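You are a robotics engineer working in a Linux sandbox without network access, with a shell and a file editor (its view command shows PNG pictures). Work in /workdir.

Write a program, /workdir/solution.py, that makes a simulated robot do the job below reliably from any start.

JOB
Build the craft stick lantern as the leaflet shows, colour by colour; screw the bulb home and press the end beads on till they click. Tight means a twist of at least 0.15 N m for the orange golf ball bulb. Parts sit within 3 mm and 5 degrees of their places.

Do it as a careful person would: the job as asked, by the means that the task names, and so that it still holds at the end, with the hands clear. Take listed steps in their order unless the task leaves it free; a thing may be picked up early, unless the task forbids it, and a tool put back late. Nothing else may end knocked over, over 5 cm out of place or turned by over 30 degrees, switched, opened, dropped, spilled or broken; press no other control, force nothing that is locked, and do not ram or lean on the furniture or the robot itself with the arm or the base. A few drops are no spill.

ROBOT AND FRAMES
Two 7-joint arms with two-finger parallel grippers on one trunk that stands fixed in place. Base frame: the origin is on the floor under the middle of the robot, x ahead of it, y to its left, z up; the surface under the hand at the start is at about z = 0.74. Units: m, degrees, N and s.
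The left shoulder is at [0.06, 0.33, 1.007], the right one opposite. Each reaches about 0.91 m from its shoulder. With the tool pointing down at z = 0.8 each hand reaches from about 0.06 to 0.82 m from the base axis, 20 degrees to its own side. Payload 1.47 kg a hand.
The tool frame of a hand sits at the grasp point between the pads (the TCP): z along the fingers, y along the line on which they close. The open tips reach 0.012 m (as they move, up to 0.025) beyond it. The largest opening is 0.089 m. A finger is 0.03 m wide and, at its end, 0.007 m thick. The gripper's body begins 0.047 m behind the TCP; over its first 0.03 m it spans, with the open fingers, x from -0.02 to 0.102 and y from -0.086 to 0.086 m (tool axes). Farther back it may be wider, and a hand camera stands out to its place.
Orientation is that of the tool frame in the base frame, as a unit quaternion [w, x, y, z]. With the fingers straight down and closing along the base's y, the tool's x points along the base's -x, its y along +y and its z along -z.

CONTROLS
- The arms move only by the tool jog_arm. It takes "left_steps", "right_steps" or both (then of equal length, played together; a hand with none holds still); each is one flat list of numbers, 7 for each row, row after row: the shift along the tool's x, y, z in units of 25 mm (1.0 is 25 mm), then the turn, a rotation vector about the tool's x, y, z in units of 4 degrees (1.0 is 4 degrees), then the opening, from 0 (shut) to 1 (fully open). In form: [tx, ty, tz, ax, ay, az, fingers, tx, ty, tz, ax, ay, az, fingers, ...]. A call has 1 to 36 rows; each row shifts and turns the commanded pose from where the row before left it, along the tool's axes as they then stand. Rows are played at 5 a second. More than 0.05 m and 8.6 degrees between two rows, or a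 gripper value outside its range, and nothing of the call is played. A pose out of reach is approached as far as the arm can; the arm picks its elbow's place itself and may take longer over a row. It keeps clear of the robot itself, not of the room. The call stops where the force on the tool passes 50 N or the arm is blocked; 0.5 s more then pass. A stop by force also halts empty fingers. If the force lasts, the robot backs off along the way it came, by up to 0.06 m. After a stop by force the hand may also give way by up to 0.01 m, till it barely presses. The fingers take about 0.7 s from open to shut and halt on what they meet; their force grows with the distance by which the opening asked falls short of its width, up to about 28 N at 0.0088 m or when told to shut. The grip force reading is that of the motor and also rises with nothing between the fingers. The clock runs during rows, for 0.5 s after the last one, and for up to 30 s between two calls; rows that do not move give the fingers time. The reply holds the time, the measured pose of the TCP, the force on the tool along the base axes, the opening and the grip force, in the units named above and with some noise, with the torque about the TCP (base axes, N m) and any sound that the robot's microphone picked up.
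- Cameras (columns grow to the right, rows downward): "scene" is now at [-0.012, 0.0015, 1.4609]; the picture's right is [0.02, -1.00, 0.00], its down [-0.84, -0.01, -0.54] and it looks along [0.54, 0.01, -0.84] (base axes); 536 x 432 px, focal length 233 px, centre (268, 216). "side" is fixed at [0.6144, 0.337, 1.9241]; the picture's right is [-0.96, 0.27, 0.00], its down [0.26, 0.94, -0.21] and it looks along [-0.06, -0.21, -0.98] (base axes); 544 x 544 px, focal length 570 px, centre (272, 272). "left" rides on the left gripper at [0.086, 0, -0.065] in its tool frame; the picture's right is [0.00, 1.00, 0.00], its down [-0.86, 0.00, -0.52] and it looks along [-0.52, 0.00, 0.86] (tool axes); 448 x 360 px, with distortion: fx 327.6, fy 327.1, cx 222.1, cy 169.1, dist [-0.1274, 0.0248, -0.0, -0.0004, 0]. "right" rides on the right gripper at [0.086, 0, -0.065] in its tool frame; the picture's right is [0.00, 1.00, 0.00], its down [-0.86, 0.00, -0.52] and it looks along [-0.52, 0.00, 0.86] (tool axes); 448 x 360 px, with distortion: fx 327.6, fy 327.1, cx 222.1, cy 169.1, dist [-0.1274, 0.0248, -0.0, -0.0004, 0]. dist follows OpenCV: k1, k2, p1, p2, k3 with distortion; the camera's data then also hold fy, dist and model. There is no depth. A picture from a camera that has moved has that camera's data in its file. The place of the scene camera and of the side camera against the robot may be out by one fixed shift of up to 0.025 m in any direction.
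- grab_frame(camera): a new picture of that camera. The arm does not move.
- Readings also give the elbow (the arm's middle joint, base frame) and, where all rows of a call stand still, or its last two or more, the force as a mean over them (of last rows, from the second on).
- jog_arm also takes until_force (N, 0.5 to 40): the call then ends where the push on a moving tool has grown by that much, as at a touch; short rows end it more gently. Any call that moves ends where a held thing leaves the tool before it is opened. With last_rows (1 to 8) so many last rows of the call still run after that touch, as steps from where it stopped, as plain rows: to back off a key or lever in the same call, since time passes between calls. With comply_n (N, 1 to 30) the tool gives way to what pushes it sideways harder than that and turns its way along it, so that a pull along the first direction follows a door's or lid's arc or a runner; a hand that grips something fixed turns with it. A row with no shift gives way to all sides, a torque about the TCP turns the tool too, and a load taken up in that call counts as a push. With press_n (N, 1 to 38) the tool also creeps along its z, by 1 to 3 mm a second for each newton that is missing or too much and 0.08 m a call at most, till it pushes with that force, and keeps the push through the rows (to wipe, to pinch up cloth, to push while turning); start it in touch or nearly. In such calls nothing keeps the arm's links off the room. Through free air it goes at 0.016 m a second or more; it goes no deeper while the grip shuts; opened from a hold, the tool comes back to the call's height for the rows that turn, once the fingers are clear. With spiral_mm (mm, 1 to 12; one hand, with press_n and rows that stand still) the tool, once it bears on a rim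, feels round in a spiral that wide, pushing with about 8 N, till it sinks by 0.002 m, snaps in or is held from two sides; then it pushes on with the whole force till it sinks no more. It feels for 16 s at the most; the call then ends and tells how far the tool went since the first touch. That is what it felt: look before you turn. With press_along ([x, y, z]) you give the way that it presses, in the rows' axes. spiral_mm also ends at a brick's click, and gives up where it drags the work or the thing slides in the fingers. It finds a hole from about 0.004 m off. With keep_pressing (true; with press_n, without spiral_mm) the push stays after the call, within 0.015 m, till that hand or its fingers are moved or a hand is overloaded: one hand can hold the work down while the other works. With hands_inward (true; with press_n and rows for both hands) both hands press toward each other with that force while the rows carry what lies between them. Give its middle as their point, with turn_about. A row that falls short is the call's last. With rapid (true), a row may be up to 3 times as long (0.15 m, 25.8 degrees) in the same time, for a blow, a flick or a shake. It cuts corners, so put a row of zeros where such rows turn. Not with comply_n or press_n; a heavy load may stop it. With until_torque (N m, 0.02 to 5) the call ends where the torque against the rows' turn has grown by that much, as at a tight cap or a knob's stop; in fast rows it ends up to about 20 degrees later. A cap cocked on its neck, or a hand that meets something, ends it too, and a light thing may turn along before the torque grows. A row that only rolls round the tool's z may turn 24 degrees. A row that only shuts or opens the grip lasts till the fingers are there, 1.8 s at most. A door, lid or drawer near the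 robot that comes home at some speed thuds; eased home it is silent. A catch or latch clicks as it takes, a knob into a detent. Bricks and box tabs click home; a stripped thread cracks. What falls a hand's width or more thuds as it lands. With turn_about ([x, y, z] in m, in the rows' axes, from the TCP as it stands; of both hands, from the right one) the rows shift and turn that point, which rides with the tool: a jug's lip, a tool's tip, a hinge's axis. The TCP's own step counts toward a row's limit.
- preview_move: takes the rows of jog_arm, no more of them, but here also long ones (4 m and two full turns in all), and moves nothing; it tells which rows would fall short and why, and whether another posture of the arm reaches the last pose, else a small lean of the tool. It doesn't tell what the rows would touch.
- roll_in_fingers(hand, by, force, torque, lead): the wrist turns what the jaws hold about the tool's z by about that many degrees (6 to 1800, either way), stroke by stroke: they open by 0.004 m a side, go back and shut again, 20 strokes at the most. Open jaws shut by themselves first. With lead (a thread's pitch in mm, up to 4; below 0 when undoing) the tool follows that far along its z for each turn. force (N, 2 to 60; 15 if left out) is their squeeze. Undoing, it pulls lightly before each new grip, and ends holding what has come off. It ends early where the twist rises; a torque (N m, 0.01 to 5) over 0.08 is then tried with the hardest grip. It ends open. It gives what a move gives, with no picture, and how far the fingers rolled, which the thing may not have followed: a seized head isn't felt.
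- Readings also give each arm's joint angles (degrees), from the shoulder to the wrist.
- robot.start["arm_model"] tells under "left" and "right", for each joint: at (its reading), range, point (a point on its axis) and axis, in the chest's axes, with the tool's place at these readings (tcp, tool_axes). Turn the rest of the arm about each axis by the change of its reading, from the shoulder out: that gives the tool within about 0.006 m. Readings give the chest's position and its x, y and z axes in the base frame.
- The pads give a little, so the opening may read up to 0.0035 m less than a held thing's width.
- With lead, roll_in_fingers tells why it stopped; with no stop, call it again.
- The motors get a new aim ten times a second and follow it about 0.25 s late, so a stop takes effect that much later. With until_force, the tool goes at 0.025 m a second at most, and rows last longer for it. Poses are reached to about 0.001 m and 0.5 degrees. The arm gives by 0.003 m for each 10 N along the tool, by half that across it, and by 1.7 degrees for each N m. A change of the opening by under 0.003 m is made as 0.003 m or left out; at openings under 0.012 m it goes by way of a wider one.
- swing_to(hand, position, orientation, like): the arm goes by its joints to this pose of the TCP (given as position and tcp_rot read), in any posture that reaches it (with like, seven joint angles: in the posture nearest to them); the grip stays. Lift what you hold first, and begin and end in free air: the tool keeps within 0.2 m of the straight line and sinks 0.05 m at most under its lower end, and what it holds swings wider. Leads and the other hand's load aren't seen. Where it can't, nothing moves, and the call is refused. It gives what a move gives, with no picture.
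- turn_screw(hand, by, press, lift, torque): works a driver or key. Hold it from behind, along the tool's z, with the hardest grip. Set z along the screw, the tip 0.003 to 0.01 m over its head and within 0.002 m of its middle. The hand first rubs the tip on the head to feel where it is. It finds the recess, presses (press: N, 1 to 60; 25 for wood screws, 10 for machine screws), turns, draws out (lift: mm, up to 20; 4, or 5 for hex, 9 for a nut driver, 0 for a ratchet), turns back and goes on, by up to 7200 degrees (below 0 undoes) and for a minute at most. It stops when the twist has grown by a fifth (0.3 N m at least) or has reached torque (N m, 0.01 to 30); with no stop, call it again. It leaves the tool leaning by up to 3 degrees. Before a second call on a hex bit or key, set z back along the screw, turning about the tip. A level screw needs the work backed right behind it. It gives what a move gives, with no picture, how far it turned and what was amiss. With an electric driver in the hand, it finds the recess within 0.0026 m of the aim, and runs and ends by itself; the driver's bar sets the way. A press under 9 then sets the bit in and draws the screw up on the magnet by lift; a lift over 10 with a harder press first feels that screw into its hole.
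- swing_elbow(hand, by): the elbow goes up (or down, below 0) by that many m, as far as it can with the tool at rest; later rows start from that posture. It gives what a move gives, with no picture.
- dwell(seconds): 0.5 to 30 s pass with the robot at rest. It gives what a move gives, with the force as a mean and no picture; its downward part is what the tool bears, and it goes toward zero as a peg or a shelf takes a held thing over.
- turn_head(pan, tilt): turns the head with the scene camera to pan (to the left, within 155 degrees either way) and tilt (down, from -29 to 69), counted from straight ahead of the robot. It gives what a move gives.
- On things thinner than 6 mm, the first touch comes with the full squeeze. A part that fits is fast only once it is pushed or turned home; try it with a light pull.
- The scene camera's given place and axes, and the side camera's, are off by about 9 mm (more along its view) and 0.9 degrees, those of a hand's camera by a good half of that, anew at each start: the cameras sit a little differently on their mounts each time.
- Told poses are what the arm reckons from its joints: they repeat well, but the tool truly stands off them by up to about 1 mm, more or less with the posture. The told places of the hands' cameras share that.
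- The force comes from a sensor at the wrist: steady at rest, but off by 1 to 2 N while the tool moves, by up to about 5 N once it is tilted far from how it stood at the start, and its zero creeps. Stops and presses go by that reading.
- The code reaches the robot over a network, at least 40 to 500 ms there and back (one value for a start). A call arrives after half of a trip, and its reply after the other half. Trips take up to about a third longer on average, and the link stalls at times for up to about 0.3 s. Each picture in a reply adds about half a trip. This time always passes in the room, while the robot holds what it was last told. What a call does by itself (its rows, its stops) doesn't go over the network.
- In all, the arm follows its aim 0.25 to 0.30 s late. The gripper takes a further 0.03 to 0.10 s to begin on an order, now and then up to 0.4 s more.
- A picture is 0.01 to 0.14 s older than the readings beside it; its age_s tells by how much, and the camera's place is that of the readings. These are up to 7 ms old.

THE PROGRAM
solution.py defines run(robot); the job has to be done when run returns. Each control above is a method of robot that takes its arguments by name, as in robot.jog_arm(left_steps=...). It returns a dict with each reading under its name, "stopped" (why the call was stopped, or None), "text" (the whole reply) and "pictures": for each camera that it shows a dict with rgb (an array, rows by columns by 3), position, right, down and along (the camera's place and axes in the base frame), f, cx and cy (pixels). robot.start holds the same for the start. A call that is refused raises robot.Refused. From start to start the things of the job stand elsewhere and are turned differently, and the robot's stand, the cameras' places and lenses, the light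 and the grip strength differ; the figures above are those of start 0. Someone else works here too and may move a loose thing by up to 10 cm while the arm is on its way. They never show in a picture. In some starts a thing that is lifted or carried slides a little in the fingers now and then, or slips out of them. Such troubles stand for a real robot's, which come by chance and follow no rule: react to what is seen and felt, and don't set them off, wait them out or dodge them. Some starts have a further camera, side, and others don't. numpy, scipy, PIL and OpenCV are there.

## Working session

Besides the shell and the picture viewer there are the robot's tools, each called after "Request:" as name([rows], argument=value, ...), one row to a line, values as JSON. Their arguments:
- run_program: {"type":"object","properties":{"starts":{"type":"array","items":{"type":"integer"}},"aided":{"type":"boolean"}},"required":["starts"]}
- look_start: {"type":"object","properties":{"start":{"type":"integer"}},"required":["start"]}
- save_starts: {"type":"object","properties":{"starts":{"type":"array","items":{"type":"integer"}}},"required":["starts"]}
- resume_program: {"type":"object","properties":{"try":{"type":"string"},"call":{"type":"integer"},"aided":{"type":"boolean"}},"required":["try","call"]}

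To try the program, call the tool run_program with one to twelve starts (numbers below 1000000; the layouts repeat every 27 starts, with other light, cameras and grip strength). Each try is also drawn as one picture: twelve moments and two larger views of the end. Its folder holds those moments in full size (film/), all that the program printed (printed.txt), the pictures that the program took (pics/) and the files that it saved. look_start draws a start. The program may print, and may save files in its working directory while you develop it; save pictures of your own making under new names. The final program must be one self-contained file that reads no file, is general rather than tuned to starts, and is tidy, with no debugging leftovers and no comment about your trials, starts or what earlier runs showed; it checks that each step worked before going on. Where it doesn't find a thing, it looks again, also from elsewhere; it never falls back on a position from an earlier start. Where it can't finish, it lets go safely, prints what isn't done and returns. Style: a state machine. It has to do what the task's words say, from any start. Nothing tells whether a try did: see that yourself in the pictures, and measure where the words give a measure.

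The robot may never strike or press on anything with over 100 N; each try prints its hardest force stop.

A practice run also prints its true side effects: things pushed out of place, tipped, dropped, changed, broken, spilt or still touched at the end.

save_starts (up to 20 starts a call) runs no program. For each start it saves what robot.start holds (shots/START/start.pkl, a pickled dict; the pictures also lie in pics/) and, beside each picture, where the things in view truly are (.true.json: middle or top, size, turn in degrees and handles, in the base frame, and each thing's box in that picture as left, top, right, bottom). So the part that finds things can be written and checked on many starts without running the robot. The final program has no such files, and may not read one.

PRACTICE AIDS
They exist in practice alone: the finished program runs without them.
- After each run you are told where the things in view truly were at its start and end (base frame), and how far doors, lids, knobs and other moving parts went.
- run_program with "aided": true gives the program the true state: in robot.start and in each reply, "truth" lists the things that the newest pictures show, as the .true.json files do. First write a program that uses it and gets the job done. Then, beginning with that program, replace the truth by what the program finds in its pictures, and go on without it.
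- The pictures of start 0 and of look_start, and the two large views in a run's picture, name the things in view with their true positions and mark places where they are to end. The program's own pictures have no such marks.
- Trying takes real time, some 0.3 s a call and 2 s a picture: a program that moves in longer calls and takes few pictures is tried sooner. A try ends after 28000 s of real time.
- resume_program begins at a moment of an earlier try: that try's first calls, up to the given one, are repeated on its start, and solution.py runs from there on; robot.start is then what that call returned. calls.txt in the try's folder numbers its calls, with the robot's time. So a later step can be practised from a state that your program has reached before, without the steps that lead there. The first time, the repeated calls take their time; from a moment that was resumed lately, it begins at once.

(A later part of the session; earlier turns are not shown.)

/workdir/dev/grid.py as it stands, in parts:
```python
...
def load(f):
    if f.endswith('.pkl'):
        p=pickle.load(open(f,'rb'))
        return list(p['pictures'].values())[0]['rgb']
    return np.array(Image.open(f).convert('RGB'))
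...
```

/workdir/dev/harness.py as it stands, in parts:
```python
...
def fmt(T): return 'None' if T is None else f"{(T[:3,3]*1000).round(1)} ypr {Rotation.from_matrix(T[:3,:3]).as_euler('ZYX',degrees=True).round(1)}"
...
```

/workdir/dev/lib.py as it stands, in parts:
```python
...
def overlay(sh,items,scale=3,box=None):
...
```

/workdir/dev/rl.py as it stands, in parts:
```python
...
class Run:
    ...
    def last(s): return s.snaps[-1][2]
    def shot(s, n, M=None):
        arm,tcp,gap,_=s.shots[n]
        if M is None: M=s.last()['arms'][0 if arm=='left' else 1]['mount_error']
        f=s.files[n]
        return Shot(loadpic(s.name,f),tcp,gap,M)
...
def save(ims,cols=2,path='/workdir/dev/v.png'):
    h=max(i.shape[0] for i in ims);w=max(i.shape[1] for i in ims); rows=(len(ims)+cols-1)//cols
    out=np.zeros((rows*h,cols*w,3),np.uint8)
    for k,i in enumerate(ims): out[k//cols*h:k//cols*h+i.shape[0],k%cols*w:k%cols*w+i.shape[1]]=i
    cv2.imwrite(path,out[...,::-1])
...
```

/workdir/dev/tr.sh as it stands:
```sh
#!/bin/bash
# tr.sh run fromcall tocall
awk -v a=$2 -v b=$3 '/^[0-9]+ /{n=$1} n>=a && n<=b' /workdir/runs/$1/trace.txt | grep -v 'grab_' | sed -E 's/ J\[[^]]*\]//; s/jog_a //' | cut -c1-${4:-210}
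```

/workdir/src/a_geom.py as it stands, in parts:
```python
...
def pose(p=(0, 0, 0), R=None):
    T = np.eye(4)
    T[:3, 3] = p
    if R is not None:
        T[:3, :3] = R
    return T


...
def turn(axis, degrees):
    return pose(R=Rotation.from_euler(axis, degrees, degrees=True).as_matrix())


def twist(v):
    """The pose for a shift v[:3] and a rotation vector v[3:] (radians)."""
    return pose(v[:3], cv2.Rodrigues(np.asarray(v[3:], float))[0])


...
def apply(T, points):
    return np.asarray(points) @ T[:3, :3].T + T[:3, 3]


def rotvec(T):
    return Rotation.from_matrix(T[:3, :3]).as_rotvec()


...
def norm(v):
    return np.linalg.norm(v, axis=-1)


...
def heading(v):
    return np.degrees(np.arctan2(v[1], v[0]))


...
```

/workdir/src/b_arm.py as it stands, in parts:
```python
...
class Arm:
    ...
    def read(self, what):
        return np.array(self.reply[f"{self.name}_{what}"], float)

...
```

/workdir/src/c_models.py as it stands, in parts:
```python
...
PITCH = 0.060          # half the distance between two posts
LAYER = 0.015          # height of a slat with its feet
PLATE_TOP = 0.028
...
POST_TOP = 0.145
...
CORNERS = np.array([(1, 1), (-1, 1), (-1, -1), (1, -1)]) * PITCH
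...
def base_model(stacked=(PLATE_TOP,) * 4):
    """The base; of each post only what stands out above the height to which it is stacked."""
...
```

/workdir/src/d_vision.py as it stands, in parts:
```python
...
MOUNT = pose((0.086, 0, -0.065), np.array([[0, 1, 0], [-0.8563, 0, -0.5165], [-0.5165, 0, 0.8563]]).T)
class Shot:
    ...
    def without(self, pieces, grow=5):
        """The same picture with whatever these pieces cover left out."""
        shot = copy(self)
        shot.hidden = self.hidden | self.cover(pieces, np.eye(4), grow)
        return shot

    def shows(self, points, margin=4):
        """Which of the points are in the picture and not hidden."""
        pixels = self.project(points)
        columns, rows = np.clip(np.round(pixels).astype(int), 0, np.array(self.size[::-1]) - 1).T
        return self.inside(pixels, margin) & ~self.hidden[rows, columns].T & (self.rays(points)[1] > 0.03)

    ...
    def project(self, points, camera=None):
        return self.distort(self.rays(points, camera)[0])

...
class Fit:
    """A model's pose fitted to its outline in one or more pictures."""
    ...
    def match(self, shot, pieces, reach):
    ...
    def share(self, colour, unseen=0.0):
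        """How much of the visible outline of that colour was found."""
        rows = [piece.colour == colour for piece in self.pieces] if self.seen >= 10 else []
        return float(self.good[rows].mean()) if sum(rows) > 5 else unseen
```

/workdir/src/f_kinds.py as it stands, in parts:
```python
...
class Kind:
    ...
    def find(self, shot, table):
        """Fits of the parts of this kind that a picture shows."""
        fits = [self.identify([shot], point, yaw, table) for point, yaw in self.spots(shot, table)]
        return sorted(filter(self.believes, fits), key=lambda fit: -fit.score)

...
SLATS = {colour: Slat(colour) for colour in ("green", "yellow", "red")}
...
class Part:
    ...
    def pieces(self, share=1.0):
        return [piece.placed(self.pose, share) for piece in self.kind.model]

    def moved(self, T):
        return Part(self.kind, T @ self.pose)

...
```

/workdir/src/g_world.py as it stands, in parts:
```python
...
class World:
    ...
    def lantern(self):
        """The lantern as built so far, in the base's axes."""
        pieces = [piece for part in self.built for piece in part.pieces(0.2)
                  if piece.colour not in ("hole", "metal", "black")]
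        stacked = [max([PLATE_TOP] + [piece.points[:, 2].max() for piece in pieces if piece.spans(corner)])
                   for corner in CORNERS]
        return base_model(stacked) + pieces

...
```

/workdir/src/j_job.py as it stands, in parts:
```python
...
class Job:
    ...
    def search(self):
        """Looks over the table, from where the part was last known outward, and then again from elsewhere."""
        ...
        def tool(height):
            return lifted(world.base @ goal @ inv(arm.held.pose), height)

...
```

```bash
cd /workdir/dev && cat > t56.py <<'EOF'
import re,glob,sys,numpy as np
np.set_printoptions(precision=1,suppress=True,linewidth=200)
for f in sorted(glob.glob('/workdir/runs/%s_start*/trace.txt'%sys.argv[1])):
    L=open(f).read().split('\n'); kind=None
    for i,l in enumerate(L):
        if l.startswith('== '): kind=' '.join(l.split()[2:4]).replace(' call','')
        if 'spira' in l:
            b=[x for x in L[:i] if x.startswith('  held')][-1]; a=[x for x in L[i:] if x.startswith('  held')][0]
            rel=lambda x: re.sub(r'\s+',' ',x.split('rel')[1])
            print(f.split('/')[3][2:],l.split()[0],kind,re.search(r'(left|right)',l).group(1)[0],rel(b),'->',rel(a),'|',l.split('|',1)[1][:70] if '|' in l else '')
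EOF
python t56.py '02[04]'
```

```text
0_start19 366 green slat l  [ -0.2 59.8 141.9] ypr [ 0.1 -0.2 -0.7] ->  [-6.8 64. 72.5] ypr [ 2.2 -0.6 -0.3] |  the left tool went since the first touch: [-0.0077, 0.0028, -0.001]
0_start23 458 yellow slat l  [ 60. 0.1 142. ] ypr [-89.9 0.1 -0.5] ->  [62. -1.3 88.9] ypr [-91.7 -0.2 -1. ] |  the left tool went since the first touch: [0.0012, 0.0028, -0.0006]
0_start23 739 bead r  [ 59.9 59.6 143.3] ypr [-44.8 0.1 0.1] ->  [ 58.4 61.4 137.2] ypr [-44.9 -0.8 0.5] |  the right tool went since the first touch: [-0.0017, -0.0021, -0.0002
0_start23 921 bead r  [-60.1 59.8 144.5] ypr [-89.9 0.1 -0.1] ->  [-62.1 67.5 135.8] ypr [-91.5 -14.7 -0.3] |  the right tool went since the first touch: [-0.0038, -0.0034, -0.0002
0_start26 863 bead r  [ 59.8 59.4 144.7] ypr [15. -0.5 -0. ] ->  [ 60.9 60. 137.1] ypr [14.4 -0.3 -0.3] |  the right tool went since the first touch: [-0.0015, -0.0002, -0.0077
0_start3 731 bead r  [ 60. 60. 143.] ypr [15. -0.1 -0.3] ->  [ 59.1 60. 136.5] ypr [15. -0.8 0.1] |  the right tool went since the first touch: [-0.0014, -0.0007, -0.0001
0_start7 175 green slat l  [-60.4 -0.1 142.5] ypr [-90.1 0.2 -0.2] ->  [-60.7 -0. 62.4] ypr [-90. 0.5 -0.5] |  the left tool went since the first touch: [-0.0002, 0.0004, -0.0799]
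0_start8 216 yellow slat r  [ -0. -59.8 141.1] ypr [-0. -0.5 0. ] ->  [ 0.3 -60.3 61.6] ypr [ 0.1 -0.6 0. ] | 
0_start8 486 yellow slat l  [-59.6 -0.2 140.6] ypr [-90. -0.7 0.2] ->  [-63.2 2.5 88.7] ypr [-91. -0.2 -0.1] |  the left tool went since the first touch: [-0.0037, 0.0028, -0.0006]
0_start8 798 bead r  [-60.2 -59.5 143.5] ypr [-14.8 -1. 0.1] ->  [-136. 266.1 48.9] ypr [-18.7 -0. -0. ] |  the right tool went since the first touch: [-0.0017, 0.0, -0.0077]
0_start8 902 bead r  [-59.8 60.7 147.8] ypr [164.9 0.6 -0.3] ->  [-55.9 58.2 192.4] ypr [165.3 -0.5 -0.6] |  the right tool went since the first touch: [0.004, -0.0024, -0.0057]
0_start8 1005 bead r  [-60.3 60.5 142.8] ypr [165.1 0.4 -0.1] ->  [-60.7 60.4 137.4] ypr [164.3 0.9 -0.3] |  the right tool went since the first touch: [-0.0005, -0.0003, -0.006]
4_start37 723 bead r  [-59.6 59.7 142.9] ypr [-14.9 0.2 0.1] ->  [-59.7 60. 137.5] ypr [-14.5 -0.6 -0.5] |  the right tool went since the first touch: [-0.0008, -0.0006, 0.0]
4_start40 642 bead r  [-58.6 59.8 142.8] ypr [-30.1 -0.4 -0.3] ->  [-57.8 59.5 140.5] ypr [-30.2 0.2 0. ] |  the right tool went since the first touch: [0.0002, 0.0019, -0.0024]
4_start40 818 bead r  [ 60.7 59. 141.2] ypr [-60. -0.3 0.3] ->  [ 60.1 59.6 140.5] ypr [-59.7 0.4 0.1] |  the right tool went since the first touch: [0.0001, -0.0003, -0.0007]
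4_start41 144 green slat l  [-59.5 -0.4 144.7] ypr [-90.2 0.1 0.4] ->  [-61.1 1.4 64.8] ypr [-90.4 -0.9 -0.3] |  the left tool went since the first touch: [-0.0019, -0.0001, -0.0778]
4_start41 254 yellow slat l  [ 0.8 60.1 143.4] ypr [179.9 -0.3 -0. ] ->  [ 1.9 61.6 75.7] ypr [179.8 0.4 1.3] |  the left tool went since the first touch: [-0.0013, 0.0019, -0.0676]
4_start41 292 red slat l  [-59.9 0.2 143.7] ypr [-89.9 -0.2 0.5] ->  [-61. 1. 68.1] ypr [-89.8 0.3 1.1] |  the left tool went since the first touch: [-0.0009, -0.0007, -0.075]
4_start41 366 green slat l  [ 0.2 60.1 143.2] ypr [179.8 -0.1 -0.3] ->  [ 1.8 61.8 74.5] ypr [-179.8 1.7 0.3] |  the left tool went since the first touch: [-0.0013, 0.0016, -0.0679]
4_start41 788 bead r  [ 53.7 60.2 142.2] ypr [ 0.1 62. 0.1] ->  [ 52.2 61.7 141.8] ypr [-0.9 62.1 -0.7] |  the right tool went since the first touch: [-0.0022, -0.0007, 0.0001]
4_start41 877 bead l  [ 60.2 -60.5 143.6] ypr [29.9 -0.2 -0. ] ->  [ 57.4 -62.5 135. ] ypr [29.8 -0.3 -0.6] |  the left tool went since the first touch: [0.0, -0.0033, -0.0088]
4_start42 658 bead r  [-60.1 59.9 145.3] ypr [-134.9 -0.1 -0.1] ->  [-58.4 61. 136.9] ypr [-134.9 -0.2 0.1] |  the right tool went since the first touch: [-0.0017, -0.0003, -0.0085
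4_start42 717 bead r  [ 60. -60.2 143.4] ypr [0. 0.2 0.1] ->  [ 60. -59.7 137.2] ypr [ 0. -0.1 -0.5] |  the right tool went since the first touch: [-0.0006, -0.0007, -0.0063
4_start42 810 bead r  [-59.8 -60.5 144. ] ypr [-14.8 -0.3 -0.3] ->  [-59.7 -60.2 137.3] ypr [-14.8 -0.6 -0.5] |  the right tool went since the first touch: [-0.0005, -0.0005, -0.0068
4_start45 789 bead r  [ 60.3 60.1 142.6] ypr [-105.1 0.3 -0. ] ->  [ 60.1 60.1 136.7] ypr [-105. 0. -0.] |  the right tool went since the first touch: [-0.0004, -0.0004, -0.0059
4_start49 249 yellow slat l  [ -0.4 59.6 142.4] ypr [ 0.4 -0.3 0. ] ->  [-1.2 61.2 63.8] ypr [0. 0. 0.9] |  the left tool went since the first touch: [-0.0014, -0.0002, -0.079]
4_start49 654 bead r  [-59.5 -60.1 143.9] ypr [-75.2 -0.1 0.2] ->  [-60. -59.9 138.2] ypr [-75.2 -0.4 0.4] |  the right tool went since the first touch: [-0.0006, -0.0002, -0.0061
4_start49 768 bead r  [-59.5 60. 142.8] ypr [45.1 -0.4 -0.1] ->  [-60.1 60. 136.9] ypr [45.1 -0.2 0. ] |  the right tool went since the first touch: [-0.0002, -0.0004, -0.006]
```

```bash
cd /workdir/dev && cat > t57.py <<'EOF'
from rl import *
name,arm=sys.argv[1:3]
r=Run(name); M=r.last()['arms'][arm=='right']['mount_error']
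P=np.array([(x,y,z) for x,y in CORNERS for z in (0.06,POST_TOP)])
obs=[]
for i,(n,st,d) in enumerate(r.snaps[:-1]):
    if st!='mount' or d['arm']!=arm or r.snaps[i+1][1]!='check' or len(d['built'])>10: continue
    job=r.job(n,'mount'); w=job.world; grp=[]
    for k in [k for k in sorted(r.shots) if n<k][:2]:
        sh=r.shot(k,M); sh=sh.without(job.arm.held.moved(sh.tool).pieces())
        f=Fit([sh],w.lantern(),r.snaps[i+1][2]['world']['base'],(0.005,0.005,0.005,1,1,2),(8,6,4,3,2.5,2))
        print(k,fmt(f.pose),round(f.support,2),f.seen,'tool',fmt(sh.tool),'reading', job.arm.name)
        grp.append((sh,f))
    obs.append(grp)
EOF
python t57.py 024_start41 left; python t57.py 024_start41 right
```

```text
136 [556.3 167.9 738.7] ypr [61.91 -0.53 -0.06] 0.97 513 tool [548.  169.5 939.2] ypr [ -30.62   -0.03 -179.73] reading left
139 [554.5 168.3 739.1] ypr [61.91 -0.45  0.01] 0.9 448 tool [522.5 117.2 926.1] ypr [ -29.51   -0.   -179.82] reading left
175 [556.1 167.6 738.6] ypr [61.9  -0.5  -0.06] 0.93 632 tool [548.7 171.  938. ] ypr [ -29.65   -0.43 -179.76] reading left
178 [557.2 167.  738.4] ypr [61.83 -0.5   0.04] 0.87 508 tool [578.2 223.1 926. ] ypr [ -29.38    0.32 -179.73] reading left
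210 [553.8 166.7 738.7] ypr [61.99  0.31  0.36] 0.91 616 tool [553.9 162.2 937.5] ypr [  60.78    0.18 -179.96] reading left
213 [553.3 165.3 738.9] ypr [61.82  0.1   0.28] 0.91 528 tool [604.5 133.4 925.9] ypr [  60.72    0.9  -179.76] reading left
246 [557.2 166.1 738.7] ypr [62.17 -0.15 -0.76] 0.95 651 tool [556.8 170.9 938.5] ypr [-119.27   -0.11 -179.65] reading left
249 [557.5 167.2 739.4] ypr [62.11  0.07 -0.66] 0.83 575 tool [506.4 199.9 926.5] ypr [-119.31    0.26 -179.19] reading left
284 [555.9 168.3 738.6] ypr [62.11 -0.5   0.  ] 0.94 823 tool [551.  170.5 938.8] ypr [ -29.2    -0.59 -179.92] reading left
287 [554.3 168.8 739. ] ypr [62.07 -0.52  0.12] 0.89 606 tool [521.9 118.3 925.6] ypr [ -29.16    0.14 -179.94] reading left
322 [555.8 168.1 738.4] ypr [62.19 -0.43 -0.  ] 0.92 799 tool [549.  170.8 937.3] ypr [-29.37   0.12 179.92] reading left
325 [557.6 168.  738.8] ypr [62.24 -0.68 -0.11] 0.82 637 tool [577.4 223.8 925.2] ypr [-29.36   0.13 179.99] reading left
358 [557.1 166.6 738.8] ypr [62.53 -0.18 -0.67] 0.95 716 tool [560.3 174.2 938. ] ypr [-118.63   -0.32 -179.83] reading left
361 [557.4 167.5 739.5] ypr [62.42  0.04 -0.71] 0.89 680 tool [505.9 200.3 925.6] ypr [-118.59    0.03 -179.35] reading left
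396 [554.  166.5 738.7] ypr [62.61  0.41  0.16] 0.94 859 tool [552.5 159.4 941.9] ypr [  61.4    -8.65 -179.66] reading left
399 [553.4 165.4 738.6] ypr [62.56  0.24  0.11] 0.91 769 tool [603.9 132.3 929.6] ypr [  61.44   -7.95 -179.45] reading left
468 [556.  168.4 738.9] ypr [62.63 -0.43 -0.08] 0.86 870 tool [547.8 170.7 942.8] ypr [ -30.75   -0.39 -179.28] reading left
471 [557.4 168.2 738.6] ypr [62.7  -0.66 -0.21] 0.89 785 tool [576.2 224.8 930.1] ypr [ -28.82   -0.26 -179.26] reading left
77 [553.3 166.1 741.1] ypr [63.63  0.01  0.06] 0.92 612 tool [553.6 166.2 900.5] ypr [ 48.7  -11.18 179.55] reading right
80 [553.2 166.2 741.1] ypr [63.64  0.02  0.04] 0.91 638 tool [553.9 165.6 890. ] ypr [ 48.71 -11.18 179.54] reading right
433 [554.1 167.1 741. ] ypr [61.12  0.05 -0.04] 0.95 770 tool [543.  171.3 940.2] ypr [-27.09 -18.15 179.4 ] reading right
436 [554.  166.8 740.7] ypr [60.98 -0.09 -0.08] 0.89 734 tool [514.6 120.  932.1] ypr [-28.41 -17.69 179.09] reading right
```

```bash
cd /workdir/dev && ./tr.sh 024_start41 30 62 200 | cut -c1-190; grep -E '^(4[0-9]|5[0-9]) ' ../runs/024_start41/trace.txt | grep -o 'J\[.*' | uniq; python - <<'EOF'
from rl import *
r=Run('024_start41'); end=[s[0] for s in r.snaps if s[1]=='choose'][0]
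k=[n for n in sorted(r.shots) if n<=end and r.shots[n][0]=='left'][-4:]
ims=[]
for n in k:
    sh=r.shot(n); fits=[(kind,f) for kind in SLATS.values() for f in kind.find(sh,0.74) if f.share('hole')>0.6]
    print(n,fmt(sh.tool), json.load(open(f'/workdir/runs/024_start41/pics/{r.files[n]}.json')).get('age_s'))
    for kind,f in sorted(fits,key=lambda x:x[1].pose[0,3]): print('    ',kind.name[:3],fmt(f.pose))
    ims.append(overlay(sh,[(kind.model,f.pose) for kind,f in fits],2))
save(ims,2)
EOF
```

```text
31 swing  t=53.5 r p[0.5651, 0.135, 1.0115] z[ 0.24  0.14 -0.96] F[-0.1, -0.3, -0.1] T[0.02, -0.02, 0.02] g 0.0888
32 right=1 t=54.5 r p[0.5648, 0.135, 1.0116] z[ 0.24  0.14 -0.96] F[-0.2, 0.0, -0.3] T[-0.01, -0.03, 0.0] g 0.0888
34 swing  t=57.2 r p[0.6992, 0.1528, 1.0468] z[ 0.61  0.28 -0.74] F[-0.1, -0.3, 0.0] T[0.02, -0.02, 0.02] g 0.0888
35 right=1 t=58.2 r p[0.6991, 0.1526, 1.0466] z[ 0.61  0.28 -0.74] F[-0.3, 0.0, -0.4] T[0.01, -0.07, -0.01] g 0.0888
37 swing  t=62.2 r p[0.4407, -0.3498, 1.2992] z[ 0.42 -0.   -0.91] F[-0.4, 0.0, -0.2] T[0.01, -0.05, 0.0] g 0.0888
38 swing  t=64.3 l p[0.574, 0.4665, 1.1102] z[ 0.52  0.   -0.86] F[-0.2, 0.2, -0.5] T[-0.02, -0.07, 0.0] g 0.0888
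39 left_=1 t=65.3 l p[0.5738, 0.4659, 1.1102] z[ 0.52  0.   -0.86] F[-0.1, 0.1, -0.1] T[-0.02, -0.02, 0.0] g 0.0888
41 swing  t=70.3 l p[0.5967, 0.4653, 0.9732] z[ 0.71 -0.   -0.71] F[-0.1, 0.2, -0.5] T[-0.03, -0.07, -0.02] g 0.0888
42 left_=1 t=71.3 l p[0.5968, 0.4655, 0.9733] z[ 0.71 -0.   -0.71] F[-0.1, 0.2, -0.5] T[-0.03, -0.06, -0.02] g 0.0888
44 swing  t=76.3 l p[0.6669, 0.4408, 0.9729] z[ 0.46 -0.21 -0.86] F[-0.4, 0.0, -0.2] T[-0.01, -0.07, 0.02] g 0.0888
45 swing  t=78.6 l p[0.6334, 0.5353, 0.942] z[-0.  0. -1.] F[0.3, 0.4, -0.2] T[-0.06, 0.04, -0.01] g 0.0888
46 left_=1 t=79.6 l p[0.6335, 0.5354, 0.9422] z[ 0.  0. -1.] F[0.2, 0.2, -0.3] T[-0.03, 0.03, 0.0] g 0.0888
48 swing  t=84.8 l p[0.6372, 0.4656, 0.9422] z[ 0.  0. -1.] F[0.4, 0.4, -0.2] T[-0.07, 0.06, 0.0] g 0.0888
49 swing  t=87.5 l p[0.6334, 0.3974, 0.9424] z[ 0.  0. -1.] F[0.3, 0.4, -0.2] T[-0.06, 0.05, -0.01] g 0.0888
50 left_=1 t=88.4 l p[0.6336, 0.3974, 0.9424] z[ 0.  0. -1.] F[0.3, 0.4, -0.3] T[-0.06, 0.05, -0.01] g 0.0888
  pickplan [0.903 0.186 0.76 ] 12.7 left False [ 0.48 -0.15 -0.86]
  pickplan [0.903 0.186 0.76 ] 12.7 left False [ 0.48 -0.15 -0.86]
  base [553.4 165.9 740.3] ypr [63.6  0.  -0. ] ['[-0.1 -1.5  0.7] ypr [-1.5  0.3 -0.3]', '[-1.4  0.2  3. ] ypr [0.2 0.  0.3]'] [] 18
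== choose bulb call 51 t 88.4 tries 0
== inspect bulb call 51 t 88.4 tries 0
52 swing  t=121.2 l p[0.6589, -0.207, 0.9187] z[ 0.26 -0.45 -0.86] F[-0.1, 0.0, 0.2] T[0.01, 0.01, 0.0] g 0.0888
53 left_=1 t=122.2 l p[0.6596, -0.2073, 0.9186] z[ 0.26 -0.45 -0.85] F[-0.2, -0.2, 0.5] T[0.06, 0.0, 0.02] g 0.0888
55 swing  t=126.5 l p[0.6083, -0.2426, 0.8999] z[ 0.57 -0.22 -0.79] F[0.2, -0.2, -0.6] T[-0.01, -0.02, 0.01] g 0.0888
56 left_=1 t=127.5 l p[0.6082, -0.2426, 0.8994] z[ 0.57 -0.22 -0.79] F[-0.3, 0.1, -0.2] T[-0.02, -0.06, 0.01] g 0.0888
58 swing  t=132.5 l p[0.6832, -0.1769, 0.9076] z[ 0.2  -0.48 -0.85] F[0.2, 0.1, 0.4] T[0.03, 0.03, -0.01] g 0.0888
59 left_=1 t=133.5 l p[0.6832, -0.1767, 0.9074] z[ 0.2  -0.48 -0.86] F[-0.5, -0.2, 0.2] T[0.04, -0.05, 0.04] g 0.0888
  part [ 682.1 -242.6  748.7] ypr [-0. -0. -0.] axis [-0.  0.  1.]
== pick bulb call 60 t 133.5 tries 0
  pickplan [ 0.682 -0.243  0.8  ] 0.9 right True [ 0.17  0.04 -0.98]
61 swing  t=139.4 l p[0.4395, 0.3504, 1.2999] z[ 0.42 -0.   -0.91] F[-0.3, 0.1, -0.6] T[0.0, -0.07, -0.01] g 0.0888
62 swing  t=142.0 r p[0.6822, -0.2419, 0.8553] z[ 0.17  0.04 -0.99] F[-0.6, 0.0, 0.0] T[0.02, -0.09, 0.0] g 0.0888
J[ -5  -2  -6 134  64   8 -72]
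J[ -5  -2  -6 134  64   8 -71]
J[-10  14  -5 108  33  39  -1]
J[-18  28  -2  83   1  69  70]
J[-13  25  -1  88   0  67 -13]
J[ -8  22   1  93   0  66 -96]
J[ 37  54   6  55   9  42 -26]
J[ 37  55   6  55   9  42 -26]
J[ 54  50  -9  68 -23  30 -27]
J[ 54  50  -8  68 -23  30 -27]
J[33 57  6 51 16 46 42]
J[33 57  6 51 15 46 42]
40 [ 573.8  465.9 1110.2] ypr [  0.08 -31.1  179.96] 0.132
     yel [572.3 465.4 745.5] ypr [84.92 -0.09 -0.  ]
     gre [615.6 461.5 746.8] ypr [84.99  0.32  0.  ]
     gre [658.5 457.8 747.1] ypr [85.06  0.01  0.  ]
     yel [670.  335.7 746. ] ypr [175.14   0.42  -0.  ]
     red [701.8 454.  746. ] ypr [85.09 -0.2   0.  ]
     red [745.5 450.  745. ] ypr [85.06 -0.06  0.  ]
     yel [782.1 318.4 744.3] ypr [87.4  -3.09 -0.06]
43 [596.8 465.5 973.3] ypr [  -0.3   -44.98 -179.83] 0.112
     yel [571.8 465.3 747.1] ypr [84.93  0.01 -0.  ]
     gre [614.9 461.6 748.2] ypr [85.03  0.64  0.  ]
     gre [657.9 457.9 747.6] ypr [85.21 -0.28  0.  ]
     yel [669.4 335.5 746.2] ypr [175.63   1.27  -0.  ]
     red [701.3 454.  746.5] ypr [85.1   0.17  0.01]
     red [744.7 450.3 746. ] ypr [85.08  0.26  0.01]
     yel [781.5 318.6 744.6] ypr [87.43 -2.93 -0.06]
47 [633.5 535.4 942.2] ypr [ 89.96  -0.02 179.96] 0.129
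     yel [571.7 462.9 743.9] ypr [85.03  1.45 -0.  ]
     gre [615.7 461.1 747.2] ypr [84.81  0.19 -0.  ]
     gre [659.  455.7 744.7] ypr [84.62  1.04 -0.  ]
     yel [669.3 333.9 746.6] ypr [175.02   0.02  -0.  ]
     red [702.6 451.4 743.8] ypr [84.41  1.22  0.  ]
     red [746.2 447.5 743.7] ypr [84.26  1.22  0.01]
51 [633.6 397.4 942.4] ypr [ -90.07    0.15 -179.87] 0.114
     yel [571.7 467.6 743.4] ypr [84.53 -1.36 -0.  ]
     gre [615.4 462.3 746. ] ypr [84.88 -0.47 -0.  ]
     gre [658.5 458.4 746.6] ypr [84.82 -0.42  0.  ]
     yel [669.4 336.6 746.5] ypr [174.74   1.25  -0.  ]
     red [702.5 456.2 744.3] ypr [85.17 -1.48  0.  ]
     red [746.1 452.2 744.9] ypr [85.29 -1.42  0.01]
```

View /workdir/dev/v.png

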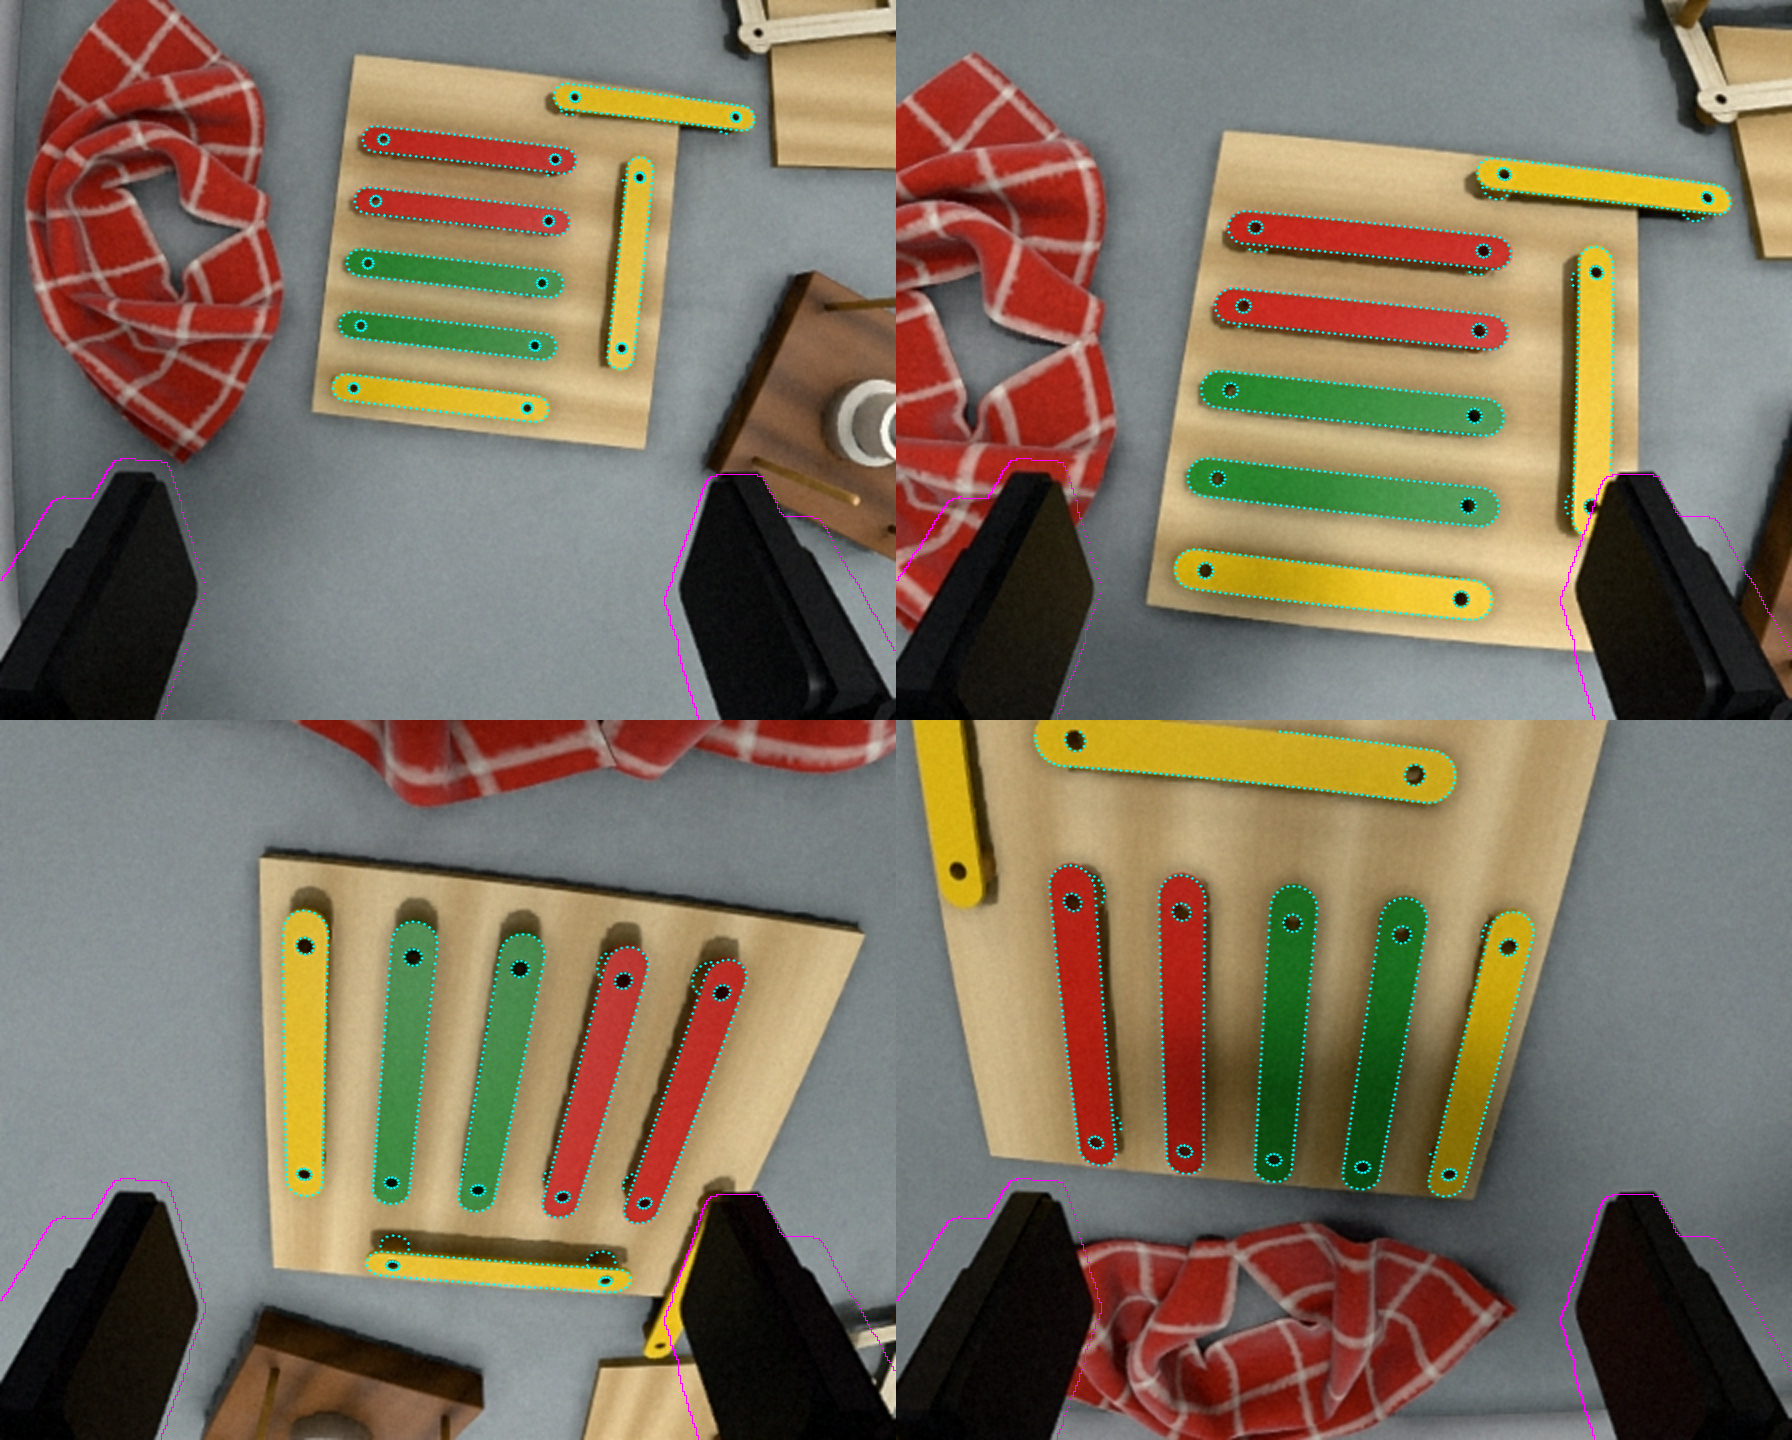

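```bash
cd /workdir/dev && cat ../runs/024_start41/pics/000_left.json | tr -d ' \n'; echo; cat > t58.py <<'EOF'
from rl import *
def ba(sightings, free, x0):
    ends = np.array([(-PITCH, 0, LAYER), (PITCH, 0, LAYER)])
    slats, seen = [], []
    for shot, T in sightings:
        holes = apply(T, ends); pixels = shot.project(holes)
        if T[2, 2] < 0.9 or not shot.shows(holes, 8).all(): continue
        same = [k for k, slat in enumerate(slats) if norm((slat - holes).mean(0)[:2]) < 0.02]
        if not same: slats.append(holes)
        k = same[0] if same else len(slats) - 1
        seen.append((shot, k, pixels if np.dot(slats[k][1] - slats[k][0], T[:3, 0]) > 0 else pixels[::-1]))
    def residuals(x):
        points = np.array(slats) + x[10:].reshape(-1, 2, 3); error = MOUNT @ twist(x[:6]); out=[]
        for shot,k,pixels in seen:
            s=copy(shot); s.focal=shot.focal*(1+x[6]); s.centre=shot.centre+x[7:9]*300; s.dist=shot.dist+(x[9],0,0,0,0)
            out.append((s.project(points[k], shot.tool @ error) - pixels).ravel())
        lengths = (norm(points[:, 0] - points[:, 1]) - 2 * PITCH) / 0.0005
        return np.concatenate(out + [lengths, x[:3] / 0.04, x[3:6] / 0.06, x[6:10]/np.where(free,1,1e-6), x[10:] / 0.2])
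    r=least_squares(residuals, np.zeros(10 + 6 * len(slats)), x_scale=1e-3, loss="soft_l1",f_scale=0.3); x=r.x
    tops = np.array(slats)[..., 2] + x[10:].reshape(-1, 2, 3)[..., 2]
    return f"{fmt(twist(x[:6]))} f {x[6]*100:.2f}% c {(x[7:9]*300).round(1)} k {x[9]:.3f} rms {np.sqrt(np.mean(r.fun[:4*len(seen)]**2)):.2f} top {np.median(tops)*1000:.1f}"
for name in sys.argv[1:]:
    r=Run(name); end=[s[0] for s in r.snaps if s[1]=='choose'][0]
    ns=[n for n in sorted(r.shots) if n<=end]
    for arm in ('left','right'):
        k=[n for n in ns if r.shots[n][0]==arm]; k=k[-4:] if arm=='left' else k[1:5]; sight=[]
        for n in k:
            sh=r.shot(n); sight+=[(sh,f.pose) for kind in SLATS.values() for f in kind.find(sh,0.74) if f.share('hole')>0.6]
        print(name,arm,sh.focal,sh.dist[:2])
        for free in ([0,0,0,0],[1,0,0,0],[1,0,0,1],[1,1,1,1]): print('   ',ba(sight,np.array(free),None))
EOF
python t58.py 024_start41 024_start42 024_start40 020_start8
```

```text
{"position":[0.3088,0.2426,1.1568],"right":[0.0002,1.0,-0.0052],"down":[0.8567,0.0026,0.5159],"along":[0.5159,-0.0046,-0.8567],"f":327.6,"cx":222.1,"cy":169.1,"fy":327.1,"dist":[-0.1274,0.0248,-0.0,-0.0004,0],"model":"radial","age_s":0.105}
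024_start41 left [327.6 327.1] [-0.1274  0.0248]
    [-0.6 -2.5  1.3] ypr [-1.49  0.39 -0.42] f 0.00% c [-0. -0.] k -0.000 rms 0.18 top 761.8
    [-0.7 -2.4  0.3] ypr [-1.49  0.41 -0.39] f 0.35% c [ 0. -0.] k -0.000 rms 0.18 top 761.8
    [-0.7 -2.5  0.8] ypr [-1.49  0.41 -0.41] f 0.26% c [ 0. -0.] k -0.006 rms 0.18 top 761.8
    [-0.6 -2.9  1.8] ypr [-1.51  0.61  0.28] f -0.03% c [ 1.3 -4.3] k -0.008 rms 0.15 top 761.7
024_start41 right [327.6 327.1] [-0.1274  0.0248]
    [-1.4  0.8  2.9] ypr [0.19 0.05 0.35] f -0.00% c [-0. -0.] k 0.000 rms 0.09 top 763.7
    [-1.4  0.8  3.2] ypr [0.19 0.05 0.35] f -0.09% c [-0. -0.] k -0.000 rms 0.09 top 763.7
    [-1.4  0.8  3.2] ypr [0.19 0.05 0.35] f -0.09% c [-0. -0.] k -0.000 rms 0.09 top 763.7
    [-1.5  0.8  3.1] ypr [ 0.23 -0.29  0.36] f -0.10% c [-2.  -0.1] k 0.004 rms 0.07 top 763.7
024_start42 left [327.6 327.1] [-0.1274  0.0248]
    [-3.5  2.3  9.8] ypr [ 0.79  0.58 -0.47] f -0.00% c [-0. -0.] k 0.000 rms 0.22 top 762.7
    [-3.5  2.3 10. ] ypr [ 0.79  0.58 -0.48] f -0.07% c [-0. -0.] k 0.000 rms 0.22 top 762.7
    [-3.5  2.4  9.7] ypr [ 0.79  0.58 -0.47] f -0.02% c [-0. -0.] k 0.004 rms 0.22 top 762.7
    [-3.5  2.2 10.7] ypr [ 0.9  -0.41  0.1 ] f -0.34% c [-5.8 -3.4] k -0.002 rms 0.16 top 762.7
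024_start42 right [327.6 327.1] [-0.1274  0.0248]
    [ 3.5  0.5 -0.3] ypr [ 0.75 -0.1  -0.03] f -0.00% c [-0. -0.] k 0.000 rms 0.07 top 763.1
    [ 3.5  0.5 -0.2] ypr [ 0.75 -0.1  -0.03] f -0.01% c [-0. -0.] k 0.000 rms 0.07 top 763.1
    [ 3.5  0.5 -0.3] ypr [ 0.75 -0.1  -0.03] f -0.01% c [-0. -0.] k 0.002 rms 0.07 top 763.1
    [ 3.4  0.5 -0. ] ypr [ 0.74 -0.43  0.11] f -0.07% c [-2.  -0.9] k -0.003 rms 0.07 top 763.1
024_start40 left [327.6 327.1] [-0.1274  0.0248]
    [ 0.6 -7.6 -5.1] ypr [ 0.41 -0.11 -0.32] f -0.00% c [-0. -0.] k -0.000 rms 0.14 top 762.8
    [ 0.5 -7.4 -4.5] ypr [ 0.38 -0.09 -0.3 ] f -0.27% c [-0. -0.] k -0.000 rms 0.13 top 763.0
    [ 0.5 -7.4 -3.6] ypr [ 0.37 -0.08 -0.3 ] f -0.39% c [-0. -0.] k -0.009 rms 0.13 top 763.0
    [ 0.6 -8.1 -2.8] ypr [ 0.67 -0.43 -0.01] f -0.39% c [-1.9 -2.3] k -0.010 rms 0.11 top 762.6
024_start40 right [327.6 327.1] [-0.1274  0.0248]
    [ 2.5 -2.7  2.1] ypr [-0.68  0.33  0.18] f -0.00% c [-0. -0.] k -0.000 rms 0.08 top 764.1
    [ 2.4 -2.8  2.8] ypr [-0.67  0.34  0.16] f -0.25% c [ 0. -0.] k -0.000 rms 0.08 top 764.2
    [ 2.5 -2.8  2.9] ypr [-0.68  0.34  0.16] f -0.26% c [ 0. -0.] k -0.001 rms 0.08 top 764.2
    [ 2.4 -2.9  3.4] ypr [-0.67  0.33  0.3 ] f -0.37% c [-0.1 -0.9] k -0.003 rms 0.07 top 764.2
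020_start8 left [327.6 327.1] [-0.1274  0.0248]
    [ 0.2 -3.3  0.9] ypr [-0.12  0.19 -0.38] f -0.00% c [-0.  0.] k 0.000 rms 0.15 top 762.1
    [ 0.3 -3.3  1.9] ypr [-0.11  0.18 -0.37] f -0.33% c [-0. -0.] k 0.000 rms 0.14 top 762.1
    [ 0.3 -3.2  1.7] ypr [-0.11  0.18 -0.37] f -0.32% c [-0. -0.] k 0.001 rms 0.14 top 762.1
    [ 0.2 -3.2  2. ] ypr [-0.09 -0.06 -0.25] f -0.40% c [-1.4 -0.7] k -0.000 rms 0.14 top 762.1
020_start8 right [327.6 327.1] [-0.1274  0.0248]
    [-4.8  0.9  7.7] ypr [ 0.24 -0.02  0.2 ] f 0.00% c [-0. -0.] k -0.000 rms 0.16 top 762.7
    [-4.8  0.9  7.2] ypr [ 0.25 -0.03  0.2 ] f 0.20% c [-0. -0.] k -0.000 rms 0.15 top 762.6
    [-4.8  0.8  7.6] ypr [ 0.23 -0.03  0.2 ] f 0.14% c [-0. -0.] k -0.004 rms 0.15 top 762.6
    [-5.   0.8  8.3] ypr [ 0.37 -0.62  0.48] f -0.10% c [-3.7 -1.6] k -0.002 rms 0.07 top 762.7
```

```bash
cd /workdir/dev && cat > t59.py <<'EOF'
from rl import *
for name,arm in zip(sys.argv[1::2],sys.argv[2::2]):
    r=Run(name); M=r.last()['arms'][arm=='right']['mount_error']
    G=[]
    for i,(n,st,d) in enumerate(r.snaps[:-1]):
        if st!='mount' or d['arm']!=arm or r.snaps[i+1][1]!='check' or not 0<len(d['built'])<13: continue
        job=r.job(n,'mount'); w=job.world; grp=[]
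        for k in [k for k in sorted(r.shots) if n<k][:2]:
            sh=r.shot(k,M); sh=sh.without(job.arm.held.moved(sh.tool).pieces())
            f=Fit([sh],w.lantern(),r.snaps[i+1][2]['world']['base'],(0.005,0.005,0.005,1,1,2),(8,6,4,3,2.5,2))
            m=f.match(sh,base_model([PLATE_TOP+LAYER*(len(d['built'])//2)]*4)[5:],2)
            grp.append((sh,)+m[1:5])
        G.append((f.pose,grp))
    def res(x):
        out=[]
        for j,(T,grp) in enumerate(G):
            v=x[7+3*j:10+3*j]; B=pose((T[0,3]+v[0],T[1,3]+v[1],0.74+x[6]))@turn('z',heading(T[:3,0])+np.degrees(v[2]))
            for sh,P,nn,t,b in grp: out.append(np.sum((sh.project(apply(B,P),sh.tool@MOUNT@twist(x[:6]))-t)*nn,1)*(b>0.12))
        return np.concatenate(out+[(x[:3]-M[:3,3])/0.003])
    x0=np.zeros(7+3*len(G)); x0[:3]=M[:3,3]; x0[3:6]=rotvec(M)
    s=least_squares(res,x0,x_scale=1e-3,loss='soft_l1',f_scale=0.5)
    print(name,arm,len(G),'slats',fmt(M),'lantern',fmt(twist(s.x[:6])),'dz',round(s.x[6]*1000,1),'res',np.median(np.abs(s.fun)).round(2))
    print('    ',[(T[:2,3]*1000+s.x[7+3*j:9+3*j]*1000).round(1).tolist()+[round(float(heading(T[:3,0])+np.degrees(s.x[9+3*j])),1)] for j,(T,_) in enumerate(G)][:6])
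EOF
python t59.py 024_start41 left 024_start42 left 024_start42 right 024_start49 left 020_start8 left 020_start23 left 024_start40 left 024_start37 left
```

```text
024_start41 left 9 slats [-0.1 -1.5  0.7] ypr [-1.47  0.31 -0.3 ] lantern [12.2  1.3 -4.6] ypr [-0.05  0.02 -0.2 ] dz 4.4 res 0.16
     [[550.2, 156.6, 60.6], [550.2, 156.4, 60.5], [565.1, 161.6, 60.6], [545.3, 171.7, 60.8], [550.1, 157.0, 60.7], [550.2, 156.9, 60.8]]
024_start42 left 8 slats [-2.4  2.5  9.5] ypr [ 0.61  0.37 -0.46] lantern [-15.6   2.5   9.8] ypr [ 0.03  0.48 -0.22] dz -0.9 res 0.16
     [[543.5, -40.5, 137.9], [543.5, -40.4, 137.9], [561.5, -41.5, 137.8], [561.4, -41.5, 137.8], [543.5, -41.0, 137.8], [543.9, -40.8, 137.8]]
024_start42 right 4 slats [ 3.6  0.4 -0.2] ypr [ 0.76 -0.11 -0.05] lantern [ 3.   0.9 -0.6] ypr [ 0.6  -0.22  0.1 ] dz 0.7 res 0.18
     [[553.2, -48.6, 137.6], [552.0, -48.1, 137.7], [553.3, -48.8, 137.6], [553.5, -48.8, 137.6]]
024_start49 left 8 slats [-2.3 -3.9 10.5] ypr [ 0.51 -0.45 -0.01] lantern [ 5.5 -5.6 13.2] ypr [-0.13 -0.17 -0.03] dz -2.2 res 0.15
     [[545.2, 46.9, 63.4], [545.3, 47.0, 63.3], [540.7, 59.3, 63.4], [557.7, 51.7, 63.3], [545.3, 47.0, 63.3], [545.1, 46.9, 63.2]]
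020_start8 left 6 slats [ 0.  -2.2  0.3] ypr [-0.2   0.22 -0.25] lantern [-0.5 -1.7  0.7] ypr [ 0.12  0.07 -0.28] dz 0.3 res 0.21
     [[557.3, -72.6, 4.5], [557.3, -72.8, 4.4], [559.3, -73.3, 4.6], [557.0, -71.8, 3.5], [554.6, -71.2, 3.6], [554.7, -71.5, 3.5]]
020_start23 left 8 slats [-0.7  2.2 -1.3] ypr [ 0.62 -0.6   0.6 ] lantern [-1.4  2.5 -0.5] ypr [ 0.42 -0.43  0.69] dz -1.6 res 0.17
     [[536.0, -62.9, 101.7], [536.0, -62.3, 101.7], [536.0, -62.1, 101.7], [535.8, -62.8, 101.7], [535.8, -62.6, 101.6], [536.1, -62.0, 101.7]]
024_start40 left 8 slats [ 0.7 -7.5 -4.9] ypr [ 0.51 -0.11 -0.31] lantern [ 1.  -8.7 -5.5] ypr [ 0.28  0.01 -0.34] dz -0.4 res 0.2
     [[496.8, 95.8, 116.4], [496.5, 96.2, 116.3], [498.8, 97.1, 116.3], [498.9, 97.3, 116.3], [496.9, 95.8, 116.3], [496.6, 95.8, 116.3]]
024_start37 left 8 slats [ 5.5 -1.2  0.2] ypr [-0.7   0.06 -0.19] lantern [ 5.2 -1.1 -0.4] ypr [-0.21 -0.05 -0.24] dz 1.5 res 0.18
     [[534.3, 7.4, 102.3], [534.2, 7.5, 102.4], [534.5, 6.8, 102.5], [534.6, 6.5, 102.6], [534.0, 7.7, 102.6], [534.0, 7.7, 102.5]]
```

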